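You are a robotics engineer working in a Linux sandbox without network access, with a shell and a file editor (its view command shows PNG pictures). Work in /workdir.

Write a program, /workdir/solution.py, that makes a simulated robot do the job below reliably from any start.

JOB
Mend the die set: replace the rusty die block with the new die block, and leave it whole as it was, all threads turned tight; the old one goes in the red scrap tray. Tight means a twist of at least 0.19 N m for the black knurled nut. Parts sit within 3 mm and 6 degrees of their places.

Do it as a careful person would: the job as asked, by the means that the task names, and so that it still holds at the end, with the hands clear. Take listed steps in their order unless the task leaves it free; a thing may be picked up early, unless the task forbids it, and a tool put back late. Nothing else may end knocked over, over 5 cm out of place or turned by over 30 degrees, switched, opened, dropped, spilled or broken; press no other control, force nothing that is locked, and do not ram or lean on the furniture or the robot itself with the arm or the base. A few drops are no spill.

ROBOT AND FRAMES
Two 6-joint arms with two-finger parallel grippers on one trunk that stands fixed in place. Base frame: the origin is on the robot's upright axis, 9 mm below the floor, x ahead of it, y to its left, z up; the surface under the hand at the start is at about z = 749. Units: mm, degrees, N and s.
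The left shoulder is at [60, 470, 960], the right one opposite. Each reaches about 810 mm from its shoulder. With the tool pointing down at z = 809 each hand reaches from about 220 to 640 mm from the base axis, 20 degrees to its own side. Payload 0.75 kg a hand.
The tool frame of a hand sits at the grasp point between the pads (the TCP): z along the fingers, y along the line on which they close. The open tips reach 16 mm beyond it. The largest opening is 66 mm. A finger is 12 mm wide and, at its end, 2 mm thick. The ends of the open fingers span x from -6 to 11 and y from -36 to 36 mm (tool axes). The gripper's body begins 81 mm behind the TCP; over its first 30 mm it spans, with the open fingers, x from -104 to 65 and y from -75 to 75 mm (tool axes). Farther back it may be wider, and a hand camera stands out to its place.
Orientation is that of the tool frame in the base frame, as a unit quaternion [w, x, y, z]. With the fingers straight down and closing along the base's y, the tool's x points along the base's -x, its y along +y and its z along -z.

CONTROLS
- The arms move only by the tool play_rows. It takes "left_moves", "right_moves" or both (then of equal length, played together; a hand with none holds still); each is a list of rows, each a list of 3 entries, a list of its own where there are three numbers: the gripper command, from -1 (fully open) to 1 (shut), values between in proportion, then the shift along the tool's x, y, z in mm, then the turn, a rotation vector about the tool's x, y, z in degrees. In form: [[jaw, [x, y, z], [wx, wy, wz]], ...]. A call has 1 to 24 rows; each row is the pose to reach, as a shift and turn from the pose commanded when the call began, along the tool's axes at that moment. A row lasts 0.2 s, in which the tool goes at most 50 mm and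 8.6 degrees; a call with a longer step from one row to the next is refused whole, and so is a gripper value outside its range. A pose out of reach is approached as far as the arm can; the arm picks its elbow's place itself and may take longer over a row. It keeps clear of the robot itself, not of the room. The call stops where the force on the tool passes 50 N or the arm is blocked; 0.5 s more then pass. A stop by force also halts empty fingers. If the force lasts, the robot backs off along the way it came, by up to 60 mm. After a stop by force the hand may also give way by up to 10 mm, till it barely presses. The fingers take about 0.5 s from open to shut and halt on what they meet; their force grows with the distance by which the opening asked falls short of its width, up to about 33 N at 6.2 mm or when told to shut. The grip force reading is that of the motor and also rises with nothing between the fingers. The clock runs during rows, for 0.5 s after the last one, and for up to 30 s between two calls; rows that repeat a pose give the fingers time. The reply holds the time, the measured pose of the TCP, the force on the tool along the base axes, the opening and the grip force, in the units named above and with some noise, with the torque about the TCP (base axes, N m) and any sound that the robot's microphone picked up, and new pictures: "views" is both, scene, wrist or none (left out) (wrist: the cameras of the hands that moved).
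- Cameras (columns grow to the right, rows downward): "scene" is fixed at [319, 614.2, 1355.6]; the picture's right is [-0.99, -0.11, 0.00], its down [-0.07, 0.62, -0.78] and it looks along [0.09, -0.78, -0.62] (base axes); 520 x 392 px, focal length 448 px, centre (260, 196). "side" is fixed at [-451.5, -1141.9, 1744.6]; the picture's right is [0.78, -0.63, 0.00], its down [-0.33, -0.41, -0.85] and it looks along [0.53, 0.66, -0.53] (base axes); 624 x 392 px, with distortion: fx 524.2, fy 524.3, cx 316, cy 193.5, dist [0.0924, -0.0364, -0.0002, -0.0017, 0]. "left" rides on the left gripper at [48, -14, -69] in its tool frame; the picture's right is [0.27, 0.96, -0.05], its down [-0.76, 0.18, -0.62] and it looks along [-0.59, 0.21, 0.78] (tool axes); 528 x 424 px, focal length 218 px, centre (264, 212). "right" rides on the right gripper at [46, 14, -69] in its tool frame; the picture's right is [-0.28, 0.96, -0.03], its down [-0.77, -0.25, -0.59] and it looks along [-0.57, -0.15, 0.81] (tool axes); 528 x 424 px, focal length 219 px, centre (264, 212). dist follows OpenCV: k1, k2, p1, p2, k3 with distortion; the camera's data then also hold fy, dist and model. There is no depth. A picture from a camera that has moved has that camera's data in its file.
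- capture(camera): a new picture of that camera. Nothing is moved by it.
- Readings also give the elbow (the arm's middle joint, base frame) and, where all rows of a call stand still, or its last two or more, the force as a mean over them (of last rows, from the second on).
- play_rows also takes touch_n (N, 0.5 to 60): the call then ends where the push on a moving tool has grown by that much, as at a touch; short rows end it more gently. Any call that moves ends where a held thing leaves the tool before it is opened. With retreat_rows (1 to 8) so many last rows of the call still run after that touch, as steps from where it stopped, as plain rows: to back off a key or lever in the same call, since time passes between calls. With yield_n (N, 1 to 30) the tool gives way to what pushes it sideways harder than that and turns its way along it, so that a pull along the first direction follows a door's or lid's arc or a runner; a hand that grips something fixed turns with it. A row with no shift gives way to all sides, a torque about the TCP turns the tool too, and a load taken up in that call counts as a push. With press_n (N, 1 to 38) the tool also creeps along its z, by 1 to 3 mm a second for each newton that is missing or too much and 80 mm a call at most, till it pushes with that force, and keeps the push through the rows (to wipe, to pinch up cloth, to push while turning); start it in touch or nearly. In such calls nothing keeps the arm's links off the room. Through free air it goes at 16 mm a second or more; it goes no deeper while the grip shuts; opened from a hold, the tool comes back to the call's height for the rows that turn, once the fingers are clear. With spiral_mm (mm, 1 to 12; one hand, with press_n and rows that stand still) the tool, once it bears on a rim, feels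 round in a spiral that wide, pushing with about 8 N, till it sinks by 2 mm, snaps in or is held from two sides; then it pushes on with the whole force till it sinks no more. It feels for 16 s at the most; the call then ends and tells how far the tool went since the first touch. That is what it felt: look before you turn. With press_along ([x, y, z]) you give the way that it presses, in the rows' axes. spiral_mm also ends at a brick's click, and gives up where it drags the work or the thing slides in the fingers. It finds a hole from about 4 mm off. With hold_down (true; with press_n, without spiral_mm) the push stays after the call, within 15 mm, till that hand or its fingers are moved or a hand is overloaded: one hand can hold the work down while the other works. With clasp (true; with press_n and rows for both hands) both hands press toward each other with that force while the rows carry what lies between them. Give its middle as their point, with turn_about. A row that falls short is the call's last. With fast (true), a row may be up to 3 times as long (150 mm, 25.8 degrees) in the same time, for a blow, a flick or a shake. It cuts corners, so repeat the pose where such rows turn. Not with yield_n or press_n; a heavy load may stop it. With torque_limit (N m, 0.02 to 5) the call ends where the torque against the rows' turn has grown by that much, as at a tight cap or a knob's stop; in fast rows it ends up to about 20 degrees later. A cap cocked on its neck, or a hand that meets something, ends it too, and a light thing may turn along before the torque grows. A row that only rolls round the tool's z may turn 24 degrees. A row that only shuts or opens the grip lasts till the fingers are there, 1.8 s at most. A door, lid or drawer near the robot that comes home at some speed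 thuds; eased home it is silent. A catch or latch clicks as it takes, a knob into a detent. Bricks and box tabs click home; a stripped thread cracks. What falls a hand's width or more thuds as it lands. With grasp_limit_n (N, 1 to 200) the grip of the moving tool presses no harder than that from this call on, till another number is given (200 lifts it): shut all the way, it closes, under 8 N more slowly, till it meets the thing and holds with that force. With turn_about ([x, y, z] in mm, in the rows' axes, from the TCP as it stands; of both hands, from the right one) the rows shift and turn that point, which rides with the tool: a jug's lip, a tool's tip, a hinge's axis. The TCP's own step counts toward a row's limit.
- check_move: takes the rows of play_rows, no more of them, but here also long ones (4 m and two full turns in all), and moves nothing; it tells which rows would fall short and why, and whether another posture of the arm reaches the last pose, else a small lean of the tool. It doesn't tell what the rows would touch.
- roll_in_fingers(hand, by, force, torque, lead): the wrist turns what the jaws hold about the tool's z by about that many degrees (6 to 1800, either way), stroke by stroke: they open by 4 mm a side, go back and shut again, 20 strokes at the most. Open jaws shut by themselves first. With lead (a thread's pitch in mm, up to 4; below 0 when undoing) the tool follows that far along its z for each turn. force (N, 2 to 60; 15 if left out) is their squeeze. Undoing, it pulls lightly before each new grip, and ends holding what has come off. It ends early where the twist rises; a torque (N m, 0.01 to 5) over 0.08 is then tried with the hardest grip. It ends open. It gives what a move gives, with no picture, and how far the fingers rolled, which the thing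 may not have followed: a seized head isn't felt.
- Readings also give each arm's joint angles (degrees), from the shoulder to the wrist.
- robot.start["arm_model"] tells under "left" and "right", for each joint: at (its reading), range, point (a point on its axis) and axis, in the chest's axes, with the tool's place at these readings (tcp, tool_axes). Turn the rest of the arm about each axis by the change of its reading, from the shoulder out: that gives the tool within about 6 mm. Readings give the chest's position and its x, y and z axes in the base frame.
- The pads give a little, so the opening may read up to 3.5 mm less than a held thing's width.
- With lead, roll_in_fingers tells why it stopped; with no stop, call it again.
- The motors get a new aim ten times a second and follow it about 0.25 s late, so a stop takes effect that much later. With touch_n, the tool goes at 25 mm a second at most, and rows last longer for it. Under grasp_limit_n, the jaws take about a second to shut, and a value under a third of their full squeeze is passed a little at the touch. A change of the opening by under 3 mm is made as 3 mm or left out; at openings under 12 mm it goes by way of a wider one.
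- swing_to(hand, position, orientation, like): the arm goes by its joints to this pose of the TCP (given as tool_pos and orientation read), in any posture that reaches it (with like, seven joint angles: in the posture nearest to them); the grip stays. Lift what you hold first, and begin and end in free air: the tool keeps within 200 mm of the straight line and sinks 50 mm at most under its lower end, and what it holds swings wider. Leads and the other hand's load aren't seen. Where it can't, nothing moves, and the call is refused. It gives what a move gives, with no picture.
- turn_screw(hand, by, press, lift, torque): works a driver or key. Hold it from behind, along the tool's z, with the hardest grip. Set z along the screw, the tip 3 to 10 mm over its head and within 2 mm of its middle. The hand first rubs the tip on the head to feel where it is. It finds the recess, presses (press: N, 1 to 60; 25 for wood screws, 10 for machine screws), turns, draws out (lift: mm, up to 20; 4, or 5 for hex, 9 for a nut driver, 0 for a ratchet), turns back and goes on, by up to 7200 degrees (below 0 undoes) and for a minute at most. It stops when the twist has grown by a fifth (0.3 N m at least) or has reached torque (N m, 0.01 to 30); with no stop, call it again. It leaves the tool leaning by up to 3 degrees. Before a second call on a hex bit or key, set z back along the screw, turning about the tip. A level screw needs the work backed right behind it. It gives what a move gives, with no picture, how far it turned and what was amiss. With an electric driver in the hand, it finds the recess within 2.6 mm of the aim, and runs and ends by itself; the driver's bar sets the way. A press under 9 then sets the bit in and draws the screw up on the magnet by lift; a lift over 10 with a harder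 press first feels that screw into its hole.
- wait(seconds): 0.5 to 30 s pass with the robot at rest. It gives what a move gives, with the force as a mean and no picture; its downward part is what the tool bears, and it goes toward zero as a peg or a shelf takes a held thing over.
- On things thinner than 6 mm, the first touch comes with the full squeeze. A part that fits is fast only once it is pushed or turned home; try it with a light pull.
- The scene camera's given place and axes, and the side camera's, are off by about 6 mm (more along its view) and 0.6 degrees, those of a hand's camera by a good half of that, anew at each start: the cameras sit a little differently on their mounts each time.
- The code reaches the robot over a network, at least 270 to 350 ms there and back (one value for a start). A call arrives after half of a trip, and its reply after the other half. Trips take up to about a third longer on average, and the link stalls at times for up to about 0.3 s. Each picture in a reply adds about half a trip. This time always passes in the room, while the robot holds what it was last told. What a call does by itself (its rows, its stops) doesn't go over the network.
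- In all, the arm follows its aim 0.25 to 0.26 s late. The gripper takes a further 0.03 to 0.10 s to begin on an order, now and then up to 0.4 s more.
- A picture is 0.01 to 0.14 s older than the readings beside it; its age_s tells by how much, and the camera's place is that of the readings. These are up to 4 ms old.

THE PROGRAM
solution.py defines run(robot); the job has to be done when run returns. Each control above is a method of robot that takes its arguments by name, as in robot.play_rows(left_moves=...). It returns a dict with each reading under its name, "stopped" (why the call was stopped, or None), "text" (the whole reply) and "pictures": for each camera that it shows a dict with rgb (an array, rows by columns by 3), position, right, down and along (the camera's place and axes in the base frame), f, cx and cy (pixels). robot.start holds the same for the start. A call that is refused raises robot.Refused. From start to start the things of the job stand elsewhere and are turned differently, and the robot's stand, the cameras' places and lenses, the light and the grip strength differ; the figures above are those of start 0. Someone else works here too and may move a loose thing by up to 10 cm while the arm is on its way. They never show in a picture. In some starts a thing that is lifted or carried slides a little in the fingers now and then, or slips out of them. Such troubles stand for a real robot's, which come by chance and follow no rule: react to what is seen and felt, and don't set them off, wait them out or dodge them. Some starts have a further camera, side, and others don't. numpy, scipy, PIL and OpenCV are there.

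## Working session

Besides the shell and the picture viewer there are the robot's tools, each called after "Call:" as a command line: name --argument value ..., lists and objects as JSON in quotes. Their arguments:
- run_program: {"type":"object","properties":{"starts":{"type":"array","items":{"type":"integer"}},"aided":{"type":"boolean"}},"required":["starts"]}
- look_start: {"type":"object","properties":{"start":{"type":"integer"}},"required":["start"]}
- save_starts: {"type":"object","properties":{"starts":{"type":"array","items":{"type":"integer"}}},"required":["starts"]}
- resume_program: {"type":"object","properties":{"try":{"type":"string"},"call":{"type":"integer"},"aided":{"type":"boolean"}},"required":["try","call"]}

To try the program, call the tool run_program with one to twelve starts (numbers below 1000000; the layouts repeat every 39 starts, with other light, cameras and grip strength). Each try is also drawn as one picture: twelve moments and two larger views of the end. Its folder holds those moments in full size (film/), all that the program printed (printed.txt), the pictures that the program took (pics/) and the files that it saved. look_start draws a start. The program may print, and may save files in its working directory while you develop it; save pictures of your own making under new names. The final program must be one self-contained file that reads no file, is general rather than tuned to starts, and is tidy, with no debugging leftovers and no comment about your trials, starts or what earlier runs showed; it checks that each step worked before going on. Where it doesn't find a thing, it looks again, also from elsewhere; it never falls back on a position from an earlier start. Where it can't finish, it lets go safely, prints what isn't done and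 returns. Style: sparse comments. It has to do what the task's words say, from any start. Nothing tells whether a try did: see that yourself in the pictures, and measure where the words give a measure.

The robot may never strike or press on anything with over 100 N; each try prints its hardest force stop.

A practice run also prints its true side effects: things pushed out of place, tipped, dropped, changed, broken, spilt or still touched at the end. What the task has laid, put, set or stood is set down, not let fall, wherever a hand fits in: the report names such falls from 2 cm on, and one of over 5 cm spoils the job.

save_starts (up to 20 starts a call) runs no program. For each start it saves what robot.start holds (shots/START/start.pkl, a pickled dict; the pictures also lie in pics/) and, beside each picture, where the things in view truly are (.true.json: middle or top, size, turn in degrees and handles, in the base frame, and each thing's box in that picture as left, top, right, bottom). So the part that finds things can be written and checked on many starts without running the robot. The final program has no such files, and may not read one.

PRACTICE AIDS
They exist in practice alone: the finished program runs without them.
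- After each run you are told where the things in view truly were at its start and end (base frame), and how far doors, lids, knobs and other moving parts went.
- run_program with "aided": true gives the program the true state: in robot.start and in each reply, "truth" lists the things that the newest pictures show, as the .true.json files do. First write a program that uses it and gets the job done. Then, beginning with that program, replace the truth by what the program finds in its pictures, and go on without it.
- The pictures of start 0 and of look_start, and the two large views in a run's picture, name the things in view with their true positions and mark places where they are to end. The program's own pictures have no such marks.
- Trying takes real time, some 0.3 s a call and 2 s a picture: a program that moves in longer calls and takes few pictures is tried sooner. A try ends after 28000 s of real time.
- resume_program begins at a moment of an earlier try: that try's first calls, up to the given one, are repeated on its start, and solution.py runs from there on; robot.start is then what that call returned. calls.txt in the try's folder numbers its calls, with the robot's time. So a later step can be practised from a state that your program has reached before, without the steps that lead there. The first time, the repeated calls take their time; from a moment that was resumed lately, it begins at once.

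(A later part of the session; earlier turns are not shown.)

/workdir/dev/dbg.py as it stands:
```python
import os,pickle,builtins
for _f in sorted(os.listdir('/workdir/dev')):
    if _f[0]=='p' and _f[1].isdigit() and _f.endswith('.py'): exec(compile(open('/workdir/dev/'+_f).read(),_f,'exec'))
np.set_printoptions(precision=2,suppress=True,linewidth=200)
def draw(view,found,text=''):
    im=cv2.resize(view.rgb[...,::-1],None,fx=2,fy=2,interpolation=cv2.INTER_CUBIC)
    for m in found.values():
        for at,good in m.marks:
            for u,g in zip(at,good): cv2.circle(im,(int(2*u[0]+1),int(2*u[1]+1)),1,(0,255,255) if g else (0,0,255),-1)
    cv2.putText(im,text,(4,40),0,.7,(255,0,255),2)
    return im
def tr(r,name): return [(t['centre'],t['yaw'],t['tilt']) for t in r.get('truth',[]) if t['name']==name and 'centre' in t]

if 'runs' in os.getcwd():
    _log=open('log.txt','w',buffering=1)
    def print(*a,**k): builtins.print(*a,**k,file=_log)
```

```bash
cd /workdir && ls dev && ls runs && cat solution.py
```

```text
__pycache__
bundle.py
common.py
crop.py
dbg.py
fingerfit.py
freefit.py
geo.py
kin.py
lst.py
lst.txt
mont.py
p1_geom.py
p2_parts.py
p3_vision.py
p4_hand.py
003_start0
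004_start0
005_start0
005_start13
005_start20
006_start13
007_start13
008_start13
009_start13
import sys; sys.path.insert(0,'/workdir/dev')
from dbg import *
def run(robot):
    T={t['name']:t for t in robot.start['truth']};so=T['die set sole']
    w=World();R=Hand(robot,'right',w);L=Hand(robot,'left',w)
    sole,ret,old=make_sole(),make_retainer(),make_block('old',RUST,False);nuts=[make_nut(),make_nut()];pins=[make_pin() for _ in PINS]
    w.put(sole,None,frame([*so['centre'][:2],so['foot_top_z'][0]],rot_z(so['yaw'])),[1,1,1,.1,.1,1])
    w.put(ret,sole,frame([0,0,RETAINER_SEAT]),[.3,.3,.2,.2,.1,.2]);w.put(old,sole,frame([0,0,SOLE_TOP]),[.3,.3,.2,.2,.1,.2])
    for n,x in zip(nuts,STUDS): w.put(n,sole,frame([x,0,NUT_SEAT+.5]),[.2,.2,.6,.2,.2,.1])
    for n,x in zip(pins,PINS): w.put(n,old,frame([x,0,15]),[.2,.2,.2,.2,.2,.1])
    N=[0]
    def look(parts,pic=None):
        w.belief.loosen(sole,[1.5,1.5,0,0,0,.7]);v=R.view(pic);pickle.dump((v.rgb,v.f,{(p.name,i):w.to_camera(v,p) for i,p in enumerate(w.parts)}),open(f'v{N[0]+1:02d}.pkl','wb'));f=w.fit(v,parts);N[0]+=1;cv2.imwrite(f'fit{N[0]:02d}.jpg',draw(v,f))
        print('look',N[0],[(p.name,m.seen,round(m.share,2)) for p,m in f.items()],'k %.3f'%w.scale)
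    def st(t,G=None): print(t,R.reply['time'],R.pose()[:3,3] if G is None else difference(R.pose(),G),'gap',R.gap,R.reply['right_finger_force'],R.force,R.moment,R.reply['stopped'],[l for l in R.reply['text'].split('\n') if not l.startswith(('left_','right_','chest','time','right joints'))])
    def mv(G,**k): R.move(G,**k);print('   mv',difference(R.pose(),G),R.reply['stopped'] or '')
    def truth(*n):
        r=robot.capture(camera='side');print('TRUTH',[tr(r,a) for a in n])
    down=lambda y:rot_z(y)@np.diag([-1.,1,-1])
    L.move(frame([350,400,1050],down(0)))
    look([sole,ret],robot.start['pictures']['right'])
    c=w.point(sole,[0,0,66]);yaw=wrap(so['yaw']-45,180)+45
    for y,z in((yaw-60,110),(yaw+30,80)): mv(frame(c+z*UP,down(y)));look([sole,ret]+nuts)
    def se(G,**k): t=R.reply['time'];ok=R.settle(G,**k);print('   settle',ok,round(R.reply['time']-t,1),difference(R.pose(),G))
    for i,n in enumerate(nuts):
        G=lambda z:frame(w.point(n,[0,0,4])+(16+z)*UP,down(heading(w.point(n,[0,0,0])-R.shoulder)-150))
        R.opening=46;mv(G(30));look([sole,ret]+nuts);mv(G(0),speed=50);se(G(0))
        for j in range(8):
            R.grip(0)
            R.roll(-150);print(tr(R.reply,'black knurled nut'),tr(R.reply,'die set sole'))
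            z=R.pose()[2,3];R.follow([R.joints],push=R.bearing(-4),learn=False);dz=R.pose()[2,3]-z;print('lift',dz,R.force)
            if dz>2:break
            n.origin[2,3]+=.83;w.belief.loosen(n,[0,0,.3,0,0,0])
            R.grip(40);R.roll(150);look([sole,ret]+nuts);se(G(0))
        w.hand_over(n,R,[2,2,3,2,2,.1])
        mv(shifted(R.pose(),25*UP));look([sole,ret]+nuts)
        G=frame([350+50*i,-300,so['foot_top_z'][0]+18],down(yaw));mv(shifted(G,70*UP));mv(G,speed=60);R.grip(46);w.hand_over(n,None,[2,2,2,1,1,.1]);mv(shifted(G,90*UP))
    G=lambda z:frame(w.point(ret,[0,0,-2])+(16+z)*UP,down(yaw))
    mv(G(50));look([sole,ret]);mv(G(0),speed=50);R.grip(0);st('grip',G(0));G0=G(0);w.hand_over(ret,R,[2,2,2,2,2,2]);mv(shifted(G0,30*UP),speed=40);look([sole,ret,old]+pins);truth('blue retainer','die set sole')
    G=frame([490,-150,so['foot_top_z'][0]+18],down(yaw));mv(shifted(G,70*UP));look([ret]);mv(G,speed=60);R.grip(46);w.hand_over(ret,None,[2,2,2,1,1,1]);mv(shifted(G,90*UP));look([ret,sole])
    R.opening=66
    for x,y,z in((0,0,50),(54,-90,30),(-54,-90,30)): mv(frame(w.point(sole,[x,0,56+z]),down(yaw+y)));look([sole,old]+pins)
    mv(frame(w.point(sole,[30,-30,70]),down(yaw-90)@rot_y(-25)));look([sole,old]+pins)
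    R.opening=46
    G=lambda z:frame(w.point(old,[0,0,2])+(16+z)*UP,down(yaw))
    mv(G(70));mv(G(0),speed=50);R.grip(0);st('grip',G(0));G0=G(0);w.hand_over(old,R,[2,2,2,2,2,2]);R.doubt[:,0,0]+=1;mv(shifted(G0,30*UP),speed=40);print(R.sag,R.band);mv(shifted(G0,70*UP),speed=40);print(R.sag,R.band);look([sole,old]+pins);truth('rusty die block','die set sole','punch pin')
    G=frame([440,-100,so['foot_top_z'][0]+18],down(yaw));mv(shifted(G,70*UP));mv(G,speed=60);R.grip(46);w.hand_over(old,None,[2,2,2,1,1,1]);R.doubt[:,0,0]+=1;mv(shifted(G,90*UP));look([old,sole]+pins)
    R.opening=66
    for x,y,z in((0,0,50),(54,-90,30),(-54,-90,30)): mv(frame(w.point(sole,[x,0,56+z]),down(yaw+y)));look([sole,old]+pins)
    mv(frame(w.point(sole,[54,-30,60]),down(yaw-90)@rot_y(-25)));look([sole,old]+pins)
    G=lambda z:frame(w.point(pins[2],[0,0,3])+(16+z)*UP,down(yaw))@frame([-3,0,0])
    R.opening=36;mv(G(70));look([old,sole]+pins);mv(G(0),speed=50);se(G(0));R.grip(0);st('grip',G(0));G0=G(0);w.hand_over(pins[2],R,[1,1,1,2,2,.1]);mv(shifted(G0,30*UP),speed=40);look([old]+pins);truth('punch pin','rusty die block')
```

```bash
cd /workdir && cat dev/p1_geom.py dev/p2_parts.py dev/dbg.py
```

```text
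"""Replace the rusty die block of a die set, guided by the wrist cameras."""
import cv2
import numpy as np
from numpy.linalg import inv, norm
from scipy.spatial.transform import Rotation

UP = np.array([0.0, 0.0, 1.0])


# ---------------------------------------------------------------- geometry

def rot(vector):
    return cv2.Rodrigues(np.radians(np.asarray(vector, float)))[0]


def rot_y(angle):
    return rot([0, angle, 0])


def rot_z(angle):
    return rot([0, 0, angle])


def rotvec(R):
    return Rotation.from_matrix(R[:3, :3]).as_rotvec(degrees=True)


def frame(p=(0, 0, 0), R=None):
    T = np.eye(4)
    T[:3, 3] = p
    if R is not None:
        T[:3, :3] = R[:3, :3]
    return T


def nudge(T, d):
    """T shifted by d[:3] and turned about its own origin by d[3:]."""
    return frame(T[:3, 3] + d[:3], rot(d[3:]) @ T[:3, :3])


def shifted(T, d):
    return frame(T[:3, 3] + d, T)


def apply(T, points):
    return np.asarray(points, float) @ T[:3, :3].T + T[:3, 3]


def difference(A, B):
    return np.r_[A[:3, 3] - B[:3, 3], rotvec(A[:3, :3] @ B[:3, :3].T)]


def unit(v):
    return v / np.maximum(norm(v, axis=-1, keepdims=True), 1e-9)


def heading(v):
    return np.degrees(np.arctan2(v[1], v[0]))


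def wrap(angle, period=360):
    return (angle + period / 2) % period - period / 2


def tilt(T):
    return np.degrees(np.arccos(np.clip(abs(T[2, 2]), 0, 1)))


class Box:
    def __init__(self, length, width, z0, z1, y=0.0):
        self.lo = np.array([-length / 2, y - width / 2, z0])
        self.hi = np.array([length / 2, y + width / 2, z1])

    def hit(self, eye, rays):
        a, b = (self.lo - eye) / rays, (self.hi - eye) / rays
        near, far = np.minimum(a, b).max(1), np.maximum(a, b).min(1)
        return np.where((near < far) & (far > 0), near, np.inf)

    def edges(self, eye, top_only):
        """Points on the outline as seen from eye, their tangents, and a point within."""
        facing = np.array([eye < self.lo, eye > self.hi])
        middle = (self.lo + self.hi) / 2
        if top_only:
            facing &= np.array([[0, 0, 0], [0, 0, 1]], bool)
            middle[2] = self.hi[2]
        ends = np.array([self.lo, self.hi])
        points, tangents = [np.zeros((0, 3))], [np.zeros((0, 3))]
        for a, b, c in ((0, 1, 2), (1, 2, 0), (2, 0, 1)):
            length = self.hi[a] - self.lo[a]
            count = int(max(length / 4, min(length / 2, 10)))
            for i, j in ((0, 0), (0, 1), (1, 0), (1, 1)):
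                if facing[i, b] != facing[j, c]:
                    p = np.zeros((count, 3))
                    p[:, a] = np.linspace(self.lo[a] + 2.5, self.hi[a] - 2.5, count)
                    p[:, b], p[:, c] = ends[i, b], ends[j, c]
                    points.append(p)
                    tangents.append(np.tile(np.eye(3)[a], (count, 1)))
        return np.vstack(points), np.vstack(tangents), middle


class Cylinder:
    def __init__(self, diameter, z0, z1, x=0.0):
        self.r, self.z0, self.z1 = diameter / 2, z0, z1
        self.foot = np.array([x, 0.0, 0.0])

    def hit(self, eye, rays):
        o = eye - self.foot
        a, b = (rays[:, :2] ** 2).sum(1), rays[:, :2] @ o[:2]
        square = b * b - a * (o[:2] @ o[:2] - self.r ** 2)
        root = np.sqrt(np.maximum(square, 0))
        u, v = (self.z0 - o[2]) / rays[:, 2], (self.z1 - o[2]) / rays[:, 2]
        near = np.maximum((-b - root) / a, np.minimum(u, v))
        far = np.minimum((-b + root) / a, np.maximum(u, v))
        return np.where((square > 0) & (near < far) & (far > 0), near, np.inf)

    def edges(self, eye, top_only):
        o = eye - self.foot
        angles = np.linspace(0, 2 * np.pi, int(12 + 2 * self.r), endpoint=False)
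        out = np.c_[np.cos(angles), np.sin(angles), 0 * angles]
        if top_only:
            out = out[:len(out) * int(o[2] > self.z1)]
            top = self.foot + self.z1 * UP
            return top + self.r * out, np.cross(UP, out), top
        points, tangents = [], []
        for z, cap_seen in ((self.z0, o[2] < self.z0), (self.z1, o[2] > self.z1)):
            rim = out[(out @ o > self.r) != cap_seen]
            points.append(self.r * rim + z * UP)
            tangents.append(np.cross(UP, rim))
        if norm(o[:2]) > 1.5 * self.r:
            heights = np.arange(self.z0 + 1, self.z1 - 0.5, 2.0)
            half = np.degrees(np.arccos(self.r / norm(o[:2])))
            for side in (-half, half):
                points.append(self.r * rot_z(heading(o) + side)[:, 0] + np.outer(heights, UP))
                tangents.append(np.tile(UP, (len(heights), 1)))
        return self.foot + np.vstack(points), np.vstack(tangents), self.foot + (self.z0 + self.z1) / 2 * UP


# ---------------------------------------------------------------- the parts

# Nominal sizes in mm; the common scale of all parts is measured.
STUDS = (-54.0, 54.0)
PINS = (-108.0, 0.0, 108.0)
SOLE_TOP, STUD_TOP = 10.0, 56.2
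BLOCK_HEIGHT, RETAINER_HEIGHT, NUT_HEIGHT = 15.0, 9.0, 15.0
RETAINER_SEAT = 41.8
NUT_SEAT = RETAINER_SEAT + RETAINER_HEIGHT
PIN_HEAD, PIN_SHANK = 16.0, 14.0

# Mixes of red, green and blue in which a face outshines its surroundings.
DARK = (0.0, -0.7, -0.3)
BLUE = (-0.5, 0.0, 1.0)
STEEL = (0.0, 0.0, 1.0)
RUST = (1.0, -1.4, 0.0)
BRASS = (0.3, 1.0, -0.9)
LABEL = (0.5, 0.5, 0.0)
RED = (1.0, -1.0, 0.0)


class Outline:
    def __init__(self, solid, tone, top_only=False, hole=False):
        self.solid, self.top_only, self.hole = solid, top_only or hole, hole
        self.tone = np.float32(tone) * (-1 if hole else 1)


class Part:
    """A rigid thing, placed relative to the room, another part or a hand."""

    def __init__(self, name, size, solids, outlines):
        self.name, self.size, self.solids, self.outlines = name, np.array(size, float), solids, outlines
        self.parent = None
        self.origin = None


def holes(places, diameter, z, tone):
    return [Outline(Cylinder(diameter, z, z, x), tone, hole=True) for x in places]


def make_sole():
    plate = Box(283.4, 71.8, 0, SOLE_TOP)
    label = Box(84.5, 12.6, SOLE_TOP, SOLE_TOP + 0.3, y=-24.8)
    studs = [Cylinder(10, SOLE_TOP, RETAINER_SEAT, x) for x in STUDS]
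    tips = [Cylinder(6, RETAINER_SEAT, STUD_TOP, x) for x in STUDS]
    return Part("sole", (284, 72, SOLE_TOP), [plate] + studs + tips,
                [Outline(plate, DARK), Outline(label, LABEL, top_only=True)])


def make_block(name, tone, top_only):
    bar = Box(236, 22, 0, BLOCK_HEIGHT)
    bores = holes(STUDS, 11.5, BLOCK_HEIGHT, tone) + holes(PINS, 7.6, BLOCK_HEIGHT, tone)
    return Part(name, (236, 22, BLOCK_HEIGHT), [bar], [Outline(bar, tone, top_only)] + bores)


def make_retainer():
    bar = Box(244, 22.3, 0, RETAINER_HEIGHT)
    return Part("retainer", (244, 22, RETAINER_HEIGHT), [bar],
                [Outline(bar, BLUE, top_only=True)] + holes(STUDS, 8, RETAINER_HEIGHT, BLUE))


def make_nut():
    body = Cylinder(25.7, 3, NUT_HEIGHT)
    return Part("nut", (26, 26, NUT_HEIGHT), [body],
                [Outline(body, DARK)] + holes([0], 6.2, NUT_HEIGHT, (0.4, 0.4, 0.4)))


def make_pin():
    head, shank = Cylinder(13, 0, PIN_HEAD), Cylinder(7, -PIN_SHANK, 0)
    return Part("punch pin", (13, 13, PIN_HEAD), [head, shank], [Outline(head, BRASS, top_only=True)])


def make_tray():
    shell = Box(290, 130, 0, 35)
    return Part("scrap tray", (290, 130, 35), [], [Outline(shell, RED)])


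import os,pickle,builtins
for _f in sorted(os.listdir('/workdir/dev')):
    if _f[0]=='p' and _f[1].isdigit() and _f.endswith('.py'): exec(compile(open('/workdir/dev/'+_f).read(),_f,'exec'))
np.set_printoptions(precision=2,suppress=True,linewidth=200)
def draw(view,found,text=''):
    im=cv2.resize(view.rgb[...,::-1],None,fx=2,fy=2,interpolation=cv2.INTER_CUBIC)
    for m in found.values():
        for at,good in m.marks:
            for u,g in zip(at,good): cv2.circle(im,(int(2*u[0]+1),int(2*u[1]+1)),1,(0,255,255) if g else (0,0,255),-1)
    cv2.putText(im,text,(4,40),0,.7,(255,0,255),2)
    return im
def tr(r,name): return [(t['centre'],t['yaw'],t['tilt']) for t in r.get('truth',[]) if t['name']==name and 'centre' in t]

if 'runs' in os.getcwd():
    _log=open('log.txt','w',buffering=1)
    def print(*a,**k): builtins.print(*a,**k,file=_log)
```

```bash
cd /workdir && cat dev/p3_vision.py
```

```text
# ---------------------------------------------------------------- seeing

TIP_Z = 16.0
FINGER_HULLS = (
    [[-1, 0, 16], [9, 0, 16], [9, 2, 16], [-1, 2, 16], [20, 26, -40], [20, 5, -40], [-25, 6, -50], [-22, 30, -50]],
    [[x, y, z] for x, z in ((18, -30), (27, -42), (27, -54), (15, -66), (-25, -66), (-25, -50)) for y in (3, 36)],
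)


def finger_outline(gap, camera_side):
    """Points on the fingers' silhouettes in the tool frame, their tangents, and points within."""
    points, tangents, within = [], [], []
    for side in (-1, 1):
        near = side * camera_side > 0
        front, back = np.array([9.0, gap / 2, TIP_Z]), np.array([-0.7, gap / 2, TIP_Z])
        lines = ((front + [0, 0.57 if near else -0.42, 0], [0.2, 0.435 if near else 0.45, -1], 1.4, 28),
                 (back - [0, 0.25 if near else 0.42, 0], [-0.374, 0.105, -1] if near else [-0.36, 0.1, -1], 2, 40),
                 (back, [1, 0, 0], 1.9, 7.8))
        mirror = np.array([1, side, 1])
        for start, along, first, last in lines:
            for t in np.linspace(first, last, 16):
                points.append((start + t * np.array(along)) * mirror)
                tangents.append(along * mirror)
                within.append([2, side * (gap / 2 + 5), -5])
    return np.array(points), np.array(tangents, float), np.array(within)


class View:
    """A picture, with the readings of the hand that took it."""

    def __init__(self, picture, hand=None):
        self.rgb = picture["rgb"]
        self.image = cv2.GaussianBlur(self.rgb.astype(np.float32), (0, 0), 0.7)
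        self.f = picture["f"]
        self.centre = np.array([picture["cx"], picture["cy"]]) - 0.5
        self.given = frame(picture["position"], np.array([picture[a] for a in ("right", "down", "along")]).T)
        self.hand, self.joints, self.gap = hand, None, None
        self.covered = np.zeros(self.rgb.shape[:2], np.uint8)

    def pixels(self, points):
        return points[..., :2] / np.maximum(points[..., 2:], 3.0) * self.f + self.centre

    def rays(self, pixels):
        return np.c_[(pixels - self.centre) / self.f, np.ones(len(pixels))]

    def mask_fingers(self, mount):
        self.covered[:] = 0
        for side in (-1, 1):
            for hull in FINGER_HULLS:
                corners = (np.array(hull) + [0, self.gap / 2, 0]) * [1, side, 1]
                outline = cv2.convexHull(self.pixels(apply(inv(mount), corners)).round().astype(np.int32))
                cv2.fillConvexPoly(self.covered, outline, 1)
        self.covered = cv2.dilate(self.covered, np.ones((5, 5), np.uint8))

    def shows(self, pixels):
        height, width = self.covered.shape
        ok = ((pixels > 3) & (pixels < [width - 4, height - 4])).all(1)
        at = pixels[ok].round().astype(int)
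        ok[ok] = self.covered[at[:, 1], at[:, 0]] == 0
        return ok

    def outward(self, T, points, tangents, within):
        """Pixels of outline points and the outline's outward normals there."""
        at = self.pixels(apply(T, points))
        along = unit(self.pixels(apply(T, points + 0.01 * tangents)) - at)
        normals = np.c_[-along[:, 1], along[:, 0]]
        inward = self.pixels(apply(T, points + 0.01 * (within - points))) - at
        return at, normals * -np.sign((normals * inward).sum(1))[:, None]

    def steps(self, at, normals, tone, reach, ceiling=None):
        """Offset along each normal at which the tone falls most sharply, and by how much."""
        reach = np.broadcast_to(reach, len(at))[:, None]
        offsets = np.arange(-np.ceil(reach.max()) - 1, np.ceil(reach.max()) + 1.01, 0.5)
        along = np.c_[-normals[:, 1], normals[:, 0]]
        profile = 0
        for side in (-1, 0, 1):
            grid = ((at + side * along)[:, None] + offsets[:, None] * normals[:, None]).astype(np.float32)
            profile = profile + cv2.remap(self.image, grid, None, cv2.INTER_LINEAR,
                                          borderMode=cv2.BORDER_REPLICATE) @ tone / 3
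        if ceiling:
            profile = np.maximum(profile, -ceiling)
        hidden = cv2.remap(self.covered, grid, None, cv2.INTER_NEAREST)[:, 1:-1]
        fall, offsets = profile[:, :-2] - profile[:, 2:], offsets[1:-1]
        peak = np.zeros(fall.shape, bool)
        peak[:, 1:-1] = (fall[:, 1:-1] >= fall[:, :-2]) & (fall[:, 1:-1] > fall[:, 2:])
        merit = fall * (1 - 0.5 * (offsets / reach) ** 2) * (peak & (abs(offsets) <= reach) & (hidden == 0))
        rows, best = np.arange(len(at)), merit[:, 1:-1].argmax(1) + 1
        a, b, c = fall[rows, best - 1], fall[rows, best], fall[rows, best + 1]
        fine = 0.25 * np.clip((c - a) / np.maximum(2 * b - a - c, 1e-3), -1, 1)
        return offsets[best] + fine, b * (merit[rows, best] > 0)


class Belief:
    """Joint Gaussian estimate of named groups of numbers."""

    def __init__(self):
        self.x, self.P, self.slots = np.zeros(0), np.zeros((0, 0)), {}

    def __getitem__(self, key):
        return self.x[self.slots[key]]

    def reset(self, key, spread, value=0.0):
        if key not in self.slots:
            self.slots[key] = len(self.x) + np.arange(len(spread))
            self.x, self.P = np.pad(self.x, (0, len(spread))), np.pad(self.P, (0, len(spread)))
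        i = self.slots[key]
        self.x[i] = value
        self.P[i, :] = self.P[:, i] = 0
        self.P[i, i] = np.square(spread)

    def loosen(self, key, spread, keep=1.0):
        i = self.slots[key]
        self.x[i] *= keep
        self.P[i, :] *= keep
        self.P[:, i] *= keep
        self.P[i, i] += np.square(spread)

    def jacobian(self, function, indices):
        base, columns = function(), []
        for i in indices:
            self.x[i] += 1e-4
            columns.append((function() - base) / 1e-4)
            self.x[i] -= 1e-4
        return base, np.stack(columns, -1)

    def snapshot(self):
        return self.x.copy(), self.P.copy()

    def restore(self, snapshot):
        self.x, self.P = snapshot[0].copy(), snapshot[1].copy()


class World:
    """Where the parts and the hands truly are, kept up by fitting outlines to pictures."""

    def __init__(self):
        self.belief = Belief()
        self.belief.reset("scale", [0.05], 1.0)
        self.parts = []

    @property
    def scale(self):
        return self.belief["scale"][0]

    def pose(self, part, view=None):
        if part is None:
            return np.eye(4)
        if not isinstance(part, Part):
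            return part.pose(view.joints if view is not None and view.hand is part else None)
        local = nudge(part.origin, self.belief[part])
        if isinstance(part.parent, Part):
            local[:3, 3] *= self.scale
        return self.pose(part.parent, view) @ local

    def point(self, part, local):
        return apply(self.pose(part), self.scale * np.asarray(local, float))

    def put(self, part, parent, origin, spread):
        """Place a part anew; an origin on another part is in nominal mm."""
        part.parent, part.origin = parent, origin
        self.belief.reset(part, spread)
        if part not in self.parts:
            self.parts.append(part)

    def hand_over(self, part, parent, spread):
        self.put(part, parent, inv(self.pose(parent)) @ self.pose(part), spread)

    def camera(self, view):
        return view.given if view.hand is None else view.hand.pose(view.joints) @ view.hand.mount

    def to_camera(self, view, part):
        return inv(self.camera(view)) @ self.pose(part, view) @ np.diag([self.scale] * 3 + [1])

    def unknowns(self, view, part):
        keys = ["scale"] + (view.hand.errors if view.hand else [])
        while isinstance(part, Part):
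            keys.append(part)
            part = part.parent
        keys += part.errors if part else []
        return np.unique(np.concatenate([self.belief.slots[key] for key in keys]))

    def visible(self, view, part, transforms):
        """Yields each outline of the part with its unhidden points, their pixels and normals."""
        T = transforms[part]
        for outline in part.outlines:
            points, tangents, within = outline.solid.edges(inv(T)[:3, 3], outline.top_only)
            at, normals = view.outward(T, points, tangents, within)
            depth = apply(T, points)[:, 2]
            ok = view.shows(at) & (depth > 25)
            points, at, normals, depth = points[ok], at[ok], normals[ok], depth[ok]
            rays = view.rays(np.vstack([at - 1.5 * normals, at + 1.5 * normals]))
            nearest = np.full(len(rays), np.inf)
            for other, S in transforms.items() if len(at) else ():
                back = inv(S)
                for solid in other.solids:
                    if solid is not outline.solid and not (other is part and outline.hole):
                        nearest = np.minimum(nearest, solid.hit(back[:3, 3], rays @ back[:3, :3].T + 1e-12))
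            ok = nearest.reshape(2, -1).min(0) > 0.98 * depth
            if ok.any():
                yield outline, points[ok], at[ok], normals[ok]

    def fit(self, view, parts):
        """Update the belief from the parts' outlines; gives each part's matched and visible points."""
        belief = self.belief
        prior, P = belief.snapshot()
        used = np.unique(np.concatenate([self.unknowns(view, part) for part in parts]))
        spread = P[np.ix_(used, used)]
        weight, information, found = inv(spread), None, {}
        for shrink in (1, 0.6, 0.3, 0.15, 0, 0):
            transforms = {part: self.to_camera(view, part) for part in self.parts}
            rows, misses, widths, owners = [], [], [], []
            found = {part: Match() for part in parts}
            for part in parts:
                own = self.unknowns(view, part)
                outlines = list(self.visible(view, part, transforms))
                if outlines:
                    T, dT = belief.jacobian(lambda: self.to_camera(view, part), own)
                for outline, points, at, normals in outlines:
                    seen = apply(T, points)
                    slope = np.c_[normals, -(normals * seen[:, :2]).sum(1) / seen[:, 2]] * view.f / seen[:, 2:]
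                    J = np.zeros((len(at), len(used)))
                    J[:, np.searchsorted(used, own)] = np.einsum(
                        "ni,ijk,nj->nk", slope, dT[:3], np.c_[points, np.ones(len(at))], optimize=True)
                    reach = np.maximum(2.0, shrink * np.minimum(2.5 * np.sqrt((J @ spread * J).sum(1)), 24))
                    offset, strength = view.steps(at, normals, outline.tone, reach)
                    rows.append(J)
                    misses.append(np.where(strength > 2.5, offset, 1e3))
                    widths.append(np.maximum(0.35, reach / 7))
                    owners.append((part, outline, at))
            if not rows:
                belief.restore((prior, P))
                return found
            J, miss, width = np.vstack(rows), np.concatenate(misses), np.concatenate(widths)
            step = np.zeros(len(used))
            for tolerance in (5, 3, 2, 1.5, 1.5):
                w = 1 / (1 + ((miss - J @ step) / width / tolerance) ** 2) / width ** 2 / 4 * (miss < 1e3)
                information = J.T * w @ J + weight
                step = np.linalg.solve(information, J.T * w @ miss + weight @ (prior - belief.x)[used])
            belief.x[used] += step
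            rest = np.split(abs(miss - J @ step), np.cumsum([len(m) for m in misses])[:-1])
            for (part, outline, at), error in zip(owners, rest):
                found[part].add(outline, at, error < 0.9)
        gain = P[:, used] @ weight
        belief.x = prior + gain @ (belief.x - prior)[used]
        P = P - gain @ (spread - inv(information)) @ gain.T
        belief.P = (P + P.T) / 2
        return found


class Match:
    """How much of a part's expected outline a picture bears out."""

    def __init__(self):
        self.seen = self.good = self.hole_seen = self.hole_good = 0
        self.marks = []

    def add(self, outline, at, good):
        self.seen, self.good = self.seen + len(good), self.good + good.sum()
        if outline.hole:
            self.hole_seen, self.hole_good = self.hole_seen + len(good), self.hole_good + good.sum()
        self.marks.append((at, good))

    @property
    def share(self):
        return float(self.good / max(self.seen, 8))


def fit_mount(view, given):
    """The camera's true place on the hand, from the open fingers; also the share of them matched."""
    points, tangents, within = finger_outline(view.gap, given[1, 3])
    spread = np.array([2.5, 2.5, 3.5, 0.25, 0.25, 0.25])
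    error = np.zeros(6)

    def project(e):
        return view.pixels(apply(inv(nudge(given, e)), points))

    for reach in (28, 20, 12, 6, 3, 2, 2):
        at, normals = view.outward(inv(nudge(given, error)), points, tangents, within)
        offset, strength = view.steps(at, normals, np.float32([-0.3, -0.55, -0.15]), reach, 75 if reach > 3 else None)
        ok = (strength > 6) & view.shows(at)
        J = np.stack([((project(error + 1e-3 * e) - at) * normals).sum(1) / 1e-3 for e in np.eye(6)], 1)
        width, step = max(0.3, reach / 10), np.zeros(6)
        for tolerance in (5, 3, 1.5, 1.5):
            w = ok / (1 + ((offset - J @ step) / width / tolerance) ** 2) / width ** 2 / 3
            step = np.linalg.solve(J.T * w @ J + np.diag(spread ** -2), J.T * w @ offset - error / spread ** 2)
        error += step
    good = ok & (abs(offset - J @ step) < 0.6)
    return error, good.reshape(6, -1).mean(1).min()
```

```bash
cd /workdir && cat dev/p4_hand.py
```

```text
# ---------------------------------------------------------------- the arms

UPPER_ARM = np.array([59.55, 0.0, 300.0])
FOREARM, WRIST_TO_TCP, FULL_GAP = 300.0, 199.8, 66.0
JOINT_LOW = np.array([-170, -100, 16, -100, 8, -166])
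JOINT_HIGH = np.array([170, 66.5, 172, 100, 120, 166])
SLACK = np.array([0.6, 0.6, 0.8, 0.25, 0.25, 0.15])


class Failure(Exception):
    pass


class Hand:
    """One arm. Poses are true ones; joint angles are those read, mirrored for the left arm."""

    def __init__(self, robot, name, world):
        self.robot, self.name, self.world = robot, name, world
        start = robot.start
        self.shoulder = np.array(start["arm_model"][name]["point"][1]) + np.round(start["chest position"])
        self.errors = [(name, "offsets"), (name, "slack")]
        world.belief.reset(self.errors[0], [1.3, 0.9, 1.0, 3.0, 1.5, 2.5])
        world.belief.reset(self.errors[1], SLACK)
        self.read(start)
        self.command = self.forward(self.joints)
        self.opening = FULL_GAP
        self.load = None
        self.seen_from = self.joints
        # A moving joint comes to rest at command + sag - band * direction.
        self.sag = np.array([0.0, 0.45, 0.0, 0.0, 0.1, 0.0])
        self.band = np.array([0.18, 1.15, 0.5, 0.12, 0.3, 0.27])
        self.doubt = np.tile(np.diag([0.3, 0.15]) ** 2, (6, 1, 1))
        self.given_mount = inv(self.command) @ View(start["pictures"][name]).given
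        self.mount, self.mount_fits = self.given_mount, []

    def forward(self, q):
        upper = rot_z(q[0]) @ rot_y(q[1])
        fore = upper @ rot_y(q[2])
        tool = fore @ rot_z(q[3]) @ rot_y(q[4]) @ rot_z(q[5])
        return frame(self.shoulder + upper @ UPPER_ARM + FOREARM * fore[:, 2] + WRIST_TO_TCP * tool[:, 2], tool)

    def inverse(self, T):
        wrist = T[:3, 3] - WRIST_TO_TCP * T[:3, 2] - self.shoulder
        upper, crook = norm(UPPER_ARM), np.arctan2(UPPER_ARM[0], UPPER_ARM[2])
        bend = np.arccos(np.clip((wrist @ wrist - upper ** 2 - FOREARM ** 2) / (2 * upper * FOREARM), -1, 1))
        lean = np.arctan2(norm(wrist[:2]), wrist[2]) - np.arctan2(FOREARM * np.sin(bend), upper + FOREARM * np.cos(bend))
        arm = [heading(wrist), np.degrees(lean - crook), np.degrees(bend + crook)]
        R = (rot_z(arm[0]) @ rot_y(arm[1] + arm[2])).T @ T[:3, :3]
        return np.array(arm + [heading(R[:, 2]), np.degrees(np.arccos(np.clip(R[2, 2], -1, 1))),
                               heading([-R[2, 0], R[2, 1]])])

    def pose(self, joints=None):
        belief = self.world.belief
        q = self.joints if joints is None else joints
        return nudge(self.forward(q + belief[self.errors[0]]), belief[self.errors[1]])

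    def solve(self, T):
        belief = self.world.belief
        return self.inverse(nudge(T, -belief[self.errors[1]])) - belief[self.errors[0]]

    def margin(self, T):
        """Degrees left to the nearest joint limit at this pose."""
        q = self.solve(T)
        return min(((q - JOINT_LOW) / [1, 1, 2, 1, 1, 1]).min(), (JOINT_HIGH - q).min())

    def read(self, reply):
        w, x, y, z = reply[self.name + "_orientation"]
        self.joints = self.inverse(frame(reply[self.name + "_tool_pos"], Rotation.from_quat([x, y, z, w]).as_matrix()))
        self.gap = reply[self.name + "_finger_gap"]
        self.force = np.array(reply[self.name + "_ft_force"])
        self.moment = np.array(reply[self.name + "_moment"])
        self.reply = reply

    def view(self, picture=None):
        view = View(picture or self.robot.capture(camera=self.name)["pictures"][self.name], self)
        view.joints = self.joints = self.inverse(view.given @ inv(self.given_mount))
        view.gap = self.gap
        if self.gap > FULL_GAP - 2 and len(self.mount_fits) < 8:
            error, share = fit_mount(view, self.given_mount)
            if share > 0.6:
                self.mount_fits.append(error)
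                self.mount = nudge(self.given_mount, np.median(self.mount_fits, 0))
        view.mask_fingers(self.mount)
        keep = np.exp(-0.02 - norm((self.joints - self.seen_from) * [1, 1, 1, 1, 1, 0.3]) / 40)
        self.world.belief.loosen(self.errors[1], SLACK * np.sqrt(1 - keep ** 2), keep)
        self.seen_from = self.joints
        return view

    def play(self, commands, **options):
        """Send joint commands as rows, with rows between where a step would be too long."""
        poses, last = [], self.command
        for q in commands:
            goal = self.forward(np.clip(q, JOINT_LOW - 1, JOINT_HIGH + 1))
            d = difference(goal, last)
            only_rolls = norm(d[:3]) < 1e-3 and norm(goal[:3, 2] - last[:3, 2]) < 1e-5
            count = int(max(norm(d[:3]) / 48, norm(d[3:]) / (23 if only_rolls else 8.3))) + 1
            poses += [nudge(last, d * (i + 1) / count) for i in range(count)]
            last = goal
        jaw = float(np.clip(1 - 2 * self.opening / FULL_GAP, -1, 1))
        for first in range(0, len(poses), 24):
            steps = [inv(self.command) @ T for T in poses[first:first + 24]]
            rows = [[jaw, T[:3, 3].tolist(), rotvec(T).tolist()] for T in steps]
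            self.read(self.robot.play_rows(**{self.name + "_moves": rows}, **options))
            self.command = self.command @ steps[-1]
            if self.reply["stopped"]:
                self.command = self.forward(self.joints)
                self.doubt[:, 0, 0] += 1.0
                return False
        return True

    def follow(self, path, rest=1, push=0.0, learn=True, **options):
        """Lead the joints along a path, ahead of it by what friction holds back."""
        at, commands = self.joints.copy(), []
        way = np.zeros(6)
        for q in path:
            moving = abs(q - at) > 0.04
            way = np.where(moving, np.sign(q - at), way)
            at = np.where(moving, q, at)
            commands.append(at + way * self.band - self.sag + push)
        before = self.joints
        done = self.play(commands + commands[-1:] * rest, **options)
        if done and learn:
            for j in np.flatnonzero(way):
                stuck = abs(self.joints[j] - before[j]) < 0.06
                h = np.array([1, -way[j]])
                self.doubt[j] += np.diag([0.04, 0.01]) ** 2
                gain = self.doubt[j] @ h / (h @ self.doubt[j] @ h + (0.3 if stuck else 0.15) ** 2)
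                self.doubt[j] -= np.outer(gain, h @ self.doubt[j])
                self.sag[j] += gain[0] * (self.joints[j] - at[j])
                self.band[j] += gain[1] * (self.joints[j] - at[j])
        return done

    def line(self, goal, speed):
        start, end = self.pose(), self.solve(goal)
        way = goal[:3, 3] - start[:3, 3]
        count = int(max(norm(way) / (0.2 * speed), abs(end - self.joints)[3:].max() / 8)) + 1
        path = []
        for t in np.arange(1, count + 1) / count:
            turned = self.pose(self.joints + t * (end - self.joints))
            path.append(self.solve(frame(start[:3, 3] + t * way, turned)))
        return path

    def move(self, goal, speed=150, **options):
        return self.follow(self.line(goal, speed), **options)

    def settle(self, goal, tolerance=0.4, height=0.8, tries=6):
        """Bring the fingertips to where they are at the goal, using the joints that stick least."""
        tip = frame(TIP_Z * UP)
        for attempt in range(tries + 1):
            miss = difference(goal @ tip, self.pose() @ tip)
            if norm(miss[:2]) < tolerance and abs(miss[2]) < height and abs(miss[5]) < tolerance:
                return True
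            if attempt == tries:
                return False
            if norm(miss[:3]) > 4 or norm(miss[3:5]) > 1.2:
                self.move(goal, 60)
                continue
            here = self.pose() @ tip
            J = np.stack([difference(self.pose(self.joints + 0.01 * e) @ tip, here) / 0.01 for e in np.eye(6)], 1)
            rows, columns = ([0, 1, 2, 5], [1, 3, 4, 5]) if abs(miss[2]) > height else ([0, 1, 5], [3, 4, 5])
            q = self.joints.copy()
            q[columns] += np.linalg.solve(J[np.ix_(rows, columns)], miss[rows])
            self.follow([q])

    def roll(self, angle, step=22, push=0.0, **options):
        """Turn the last joint alone to this angle."""
        start = self.joints - self.sag + push
        turn = angle - self.joints[5]
        count = int(abs(turn) / step) + 1
        return self.play([start + np.eye(6)[5] * turn * i / count for i in range(count + 1)], **options)

    def bearing(self, mm):
        """Joint offsets with which the shoulder would lower a free hand by so much (raise, below 0)."""
        lever = norm(self.pose()[:2, 3] - self.shoulder[:2])
        return np.eye(6)[1] * (np.degrees(mm / lever) + np.sign(mm) * self.band[1])

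    def grip(self, opening, **options):
        self.opening = opening
        self.follow([self.joints], rest=3, learn=False, **options)
```

```bash
cd /workdir && ls runs/009_start13 | head -100 && cat dev/mont.py dev/crop.py dev/common.py && cd runs/009_start13 && python3 ../../dev/mont.py /tmp/m1.jpg 2 0.8 fit20.jpg fit22.jpg fit24.jpg fit26.jpg && python3 ../../dev/mont.py /tmp/m2.jpg 2 0.8 fit27.jpg fit30.jpg fit32.jpg fit34.jpg
```

```text
calls.txt
film
film.png
fit01.jpg
fit02.jpg
fit03.jpg
fit04.jpg
fit05.jpg
fit06.jpg
fit07.jpg
fit08.jpg
fit09.jpg
fit10.jpg
fit11.jpg
fit12.jpg
fit13.jpg
fit14.jpg
fit15.jpg
fit16.jpg
fit17.jpg
fit18.jpg
fit19.jpg
fit20.jpg
fit21.jpg
fit22.jpg
fit23.jpg
fit24.jpg
fit25.jpg
fit26.jpg
fit27.jpg
fit28.jpg
fit29.jpg
fit30.jpg
fit31.jpg
fit32.jpg
fit33.jpg
fit34.jpg
log.txt
pics
printed.txt
solution.py
v01.pkl
v02.pkl
v03.pkl
v04.pkl
v05.pkl
v06.pkl
v07.pkl
v08.pkl
v09.pkl
v10.pkl
v11.pkl
v12.pkl
v13.pkl
v14.pkl
v15.pkl
v16.pkl
v17.pkl
v18.pkl
v19.pkl
v20.pkl
v21.pkl
v22.pkl
v23.pkl
v24.pkl
v25.pkl
v26.pkl
v27.pkl
v28.pkl
v29.pkl
v30.pkl
v31.pkl
v32.pkl
v33.pkl
v34.pkl
import sys,cv2,numpy as np
def mont(ims,cols):
    h=max(i.shape[0] for i in ims);w=max(i.shape[1] for i in ims)
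    rows=(len(ims)+cols-1)//cols
    o=np.zeros((rows*h,cols*w,3),np.uint8)
    for k,i in enumerate(ims):
        r,c=divmod(k,cols); o[r*h:r*h+i.shape[0],c*w:c*w+i.shape[1]]=i
    return o
if __name__=='__main__':
    out=sys.argv[1];cols=int(sys.argv[2]);sc=float(sys.argv[3])
    ims=[]
    for f in sys.argv[4:]:
        i=cv2.imread(f); i=cv2.resize(i,None,fx=sc,fy=sc,interpolation=cv2.INTER_CUBIC if sc>1 else cv2.INTER_AREA)
        cv2.putText(i,f[-28:],(2,12),0,0.4,(0,255,255),1); ims.append(i)
    cv2.imwrite(out,mont(ims,cols))
import sys,cv2
f,x0,y0,x1,y1,sc,out=sys.argv[1:8]
i=cv2.imread(f)[int(y0):int(y1),int(x0):int(x1)]
cv2.imwrite(out,cv2.resize(i,None,fx=float(sc),fy=float(sc),interpolation=cv2.INTER_CUBIC))
import json,glob,pickle,numpy as np
def truth(s):
    th={}
    for f in sorted(glob.glob(f'/workdir/shots/{s}/pics/*.true.json')):
        for t in json.load(open(f))['things']:
            if 'centre' in t: th[(t['name'],tuple(t['centre']))]=t
    o={}
    for (n,c),t in th.items(): o.setdefault(n,[]).append(t)
    return o
def start(s): return pickle.load(open(f'/workdir/shots/{s}/start.pkl','rb'))
```

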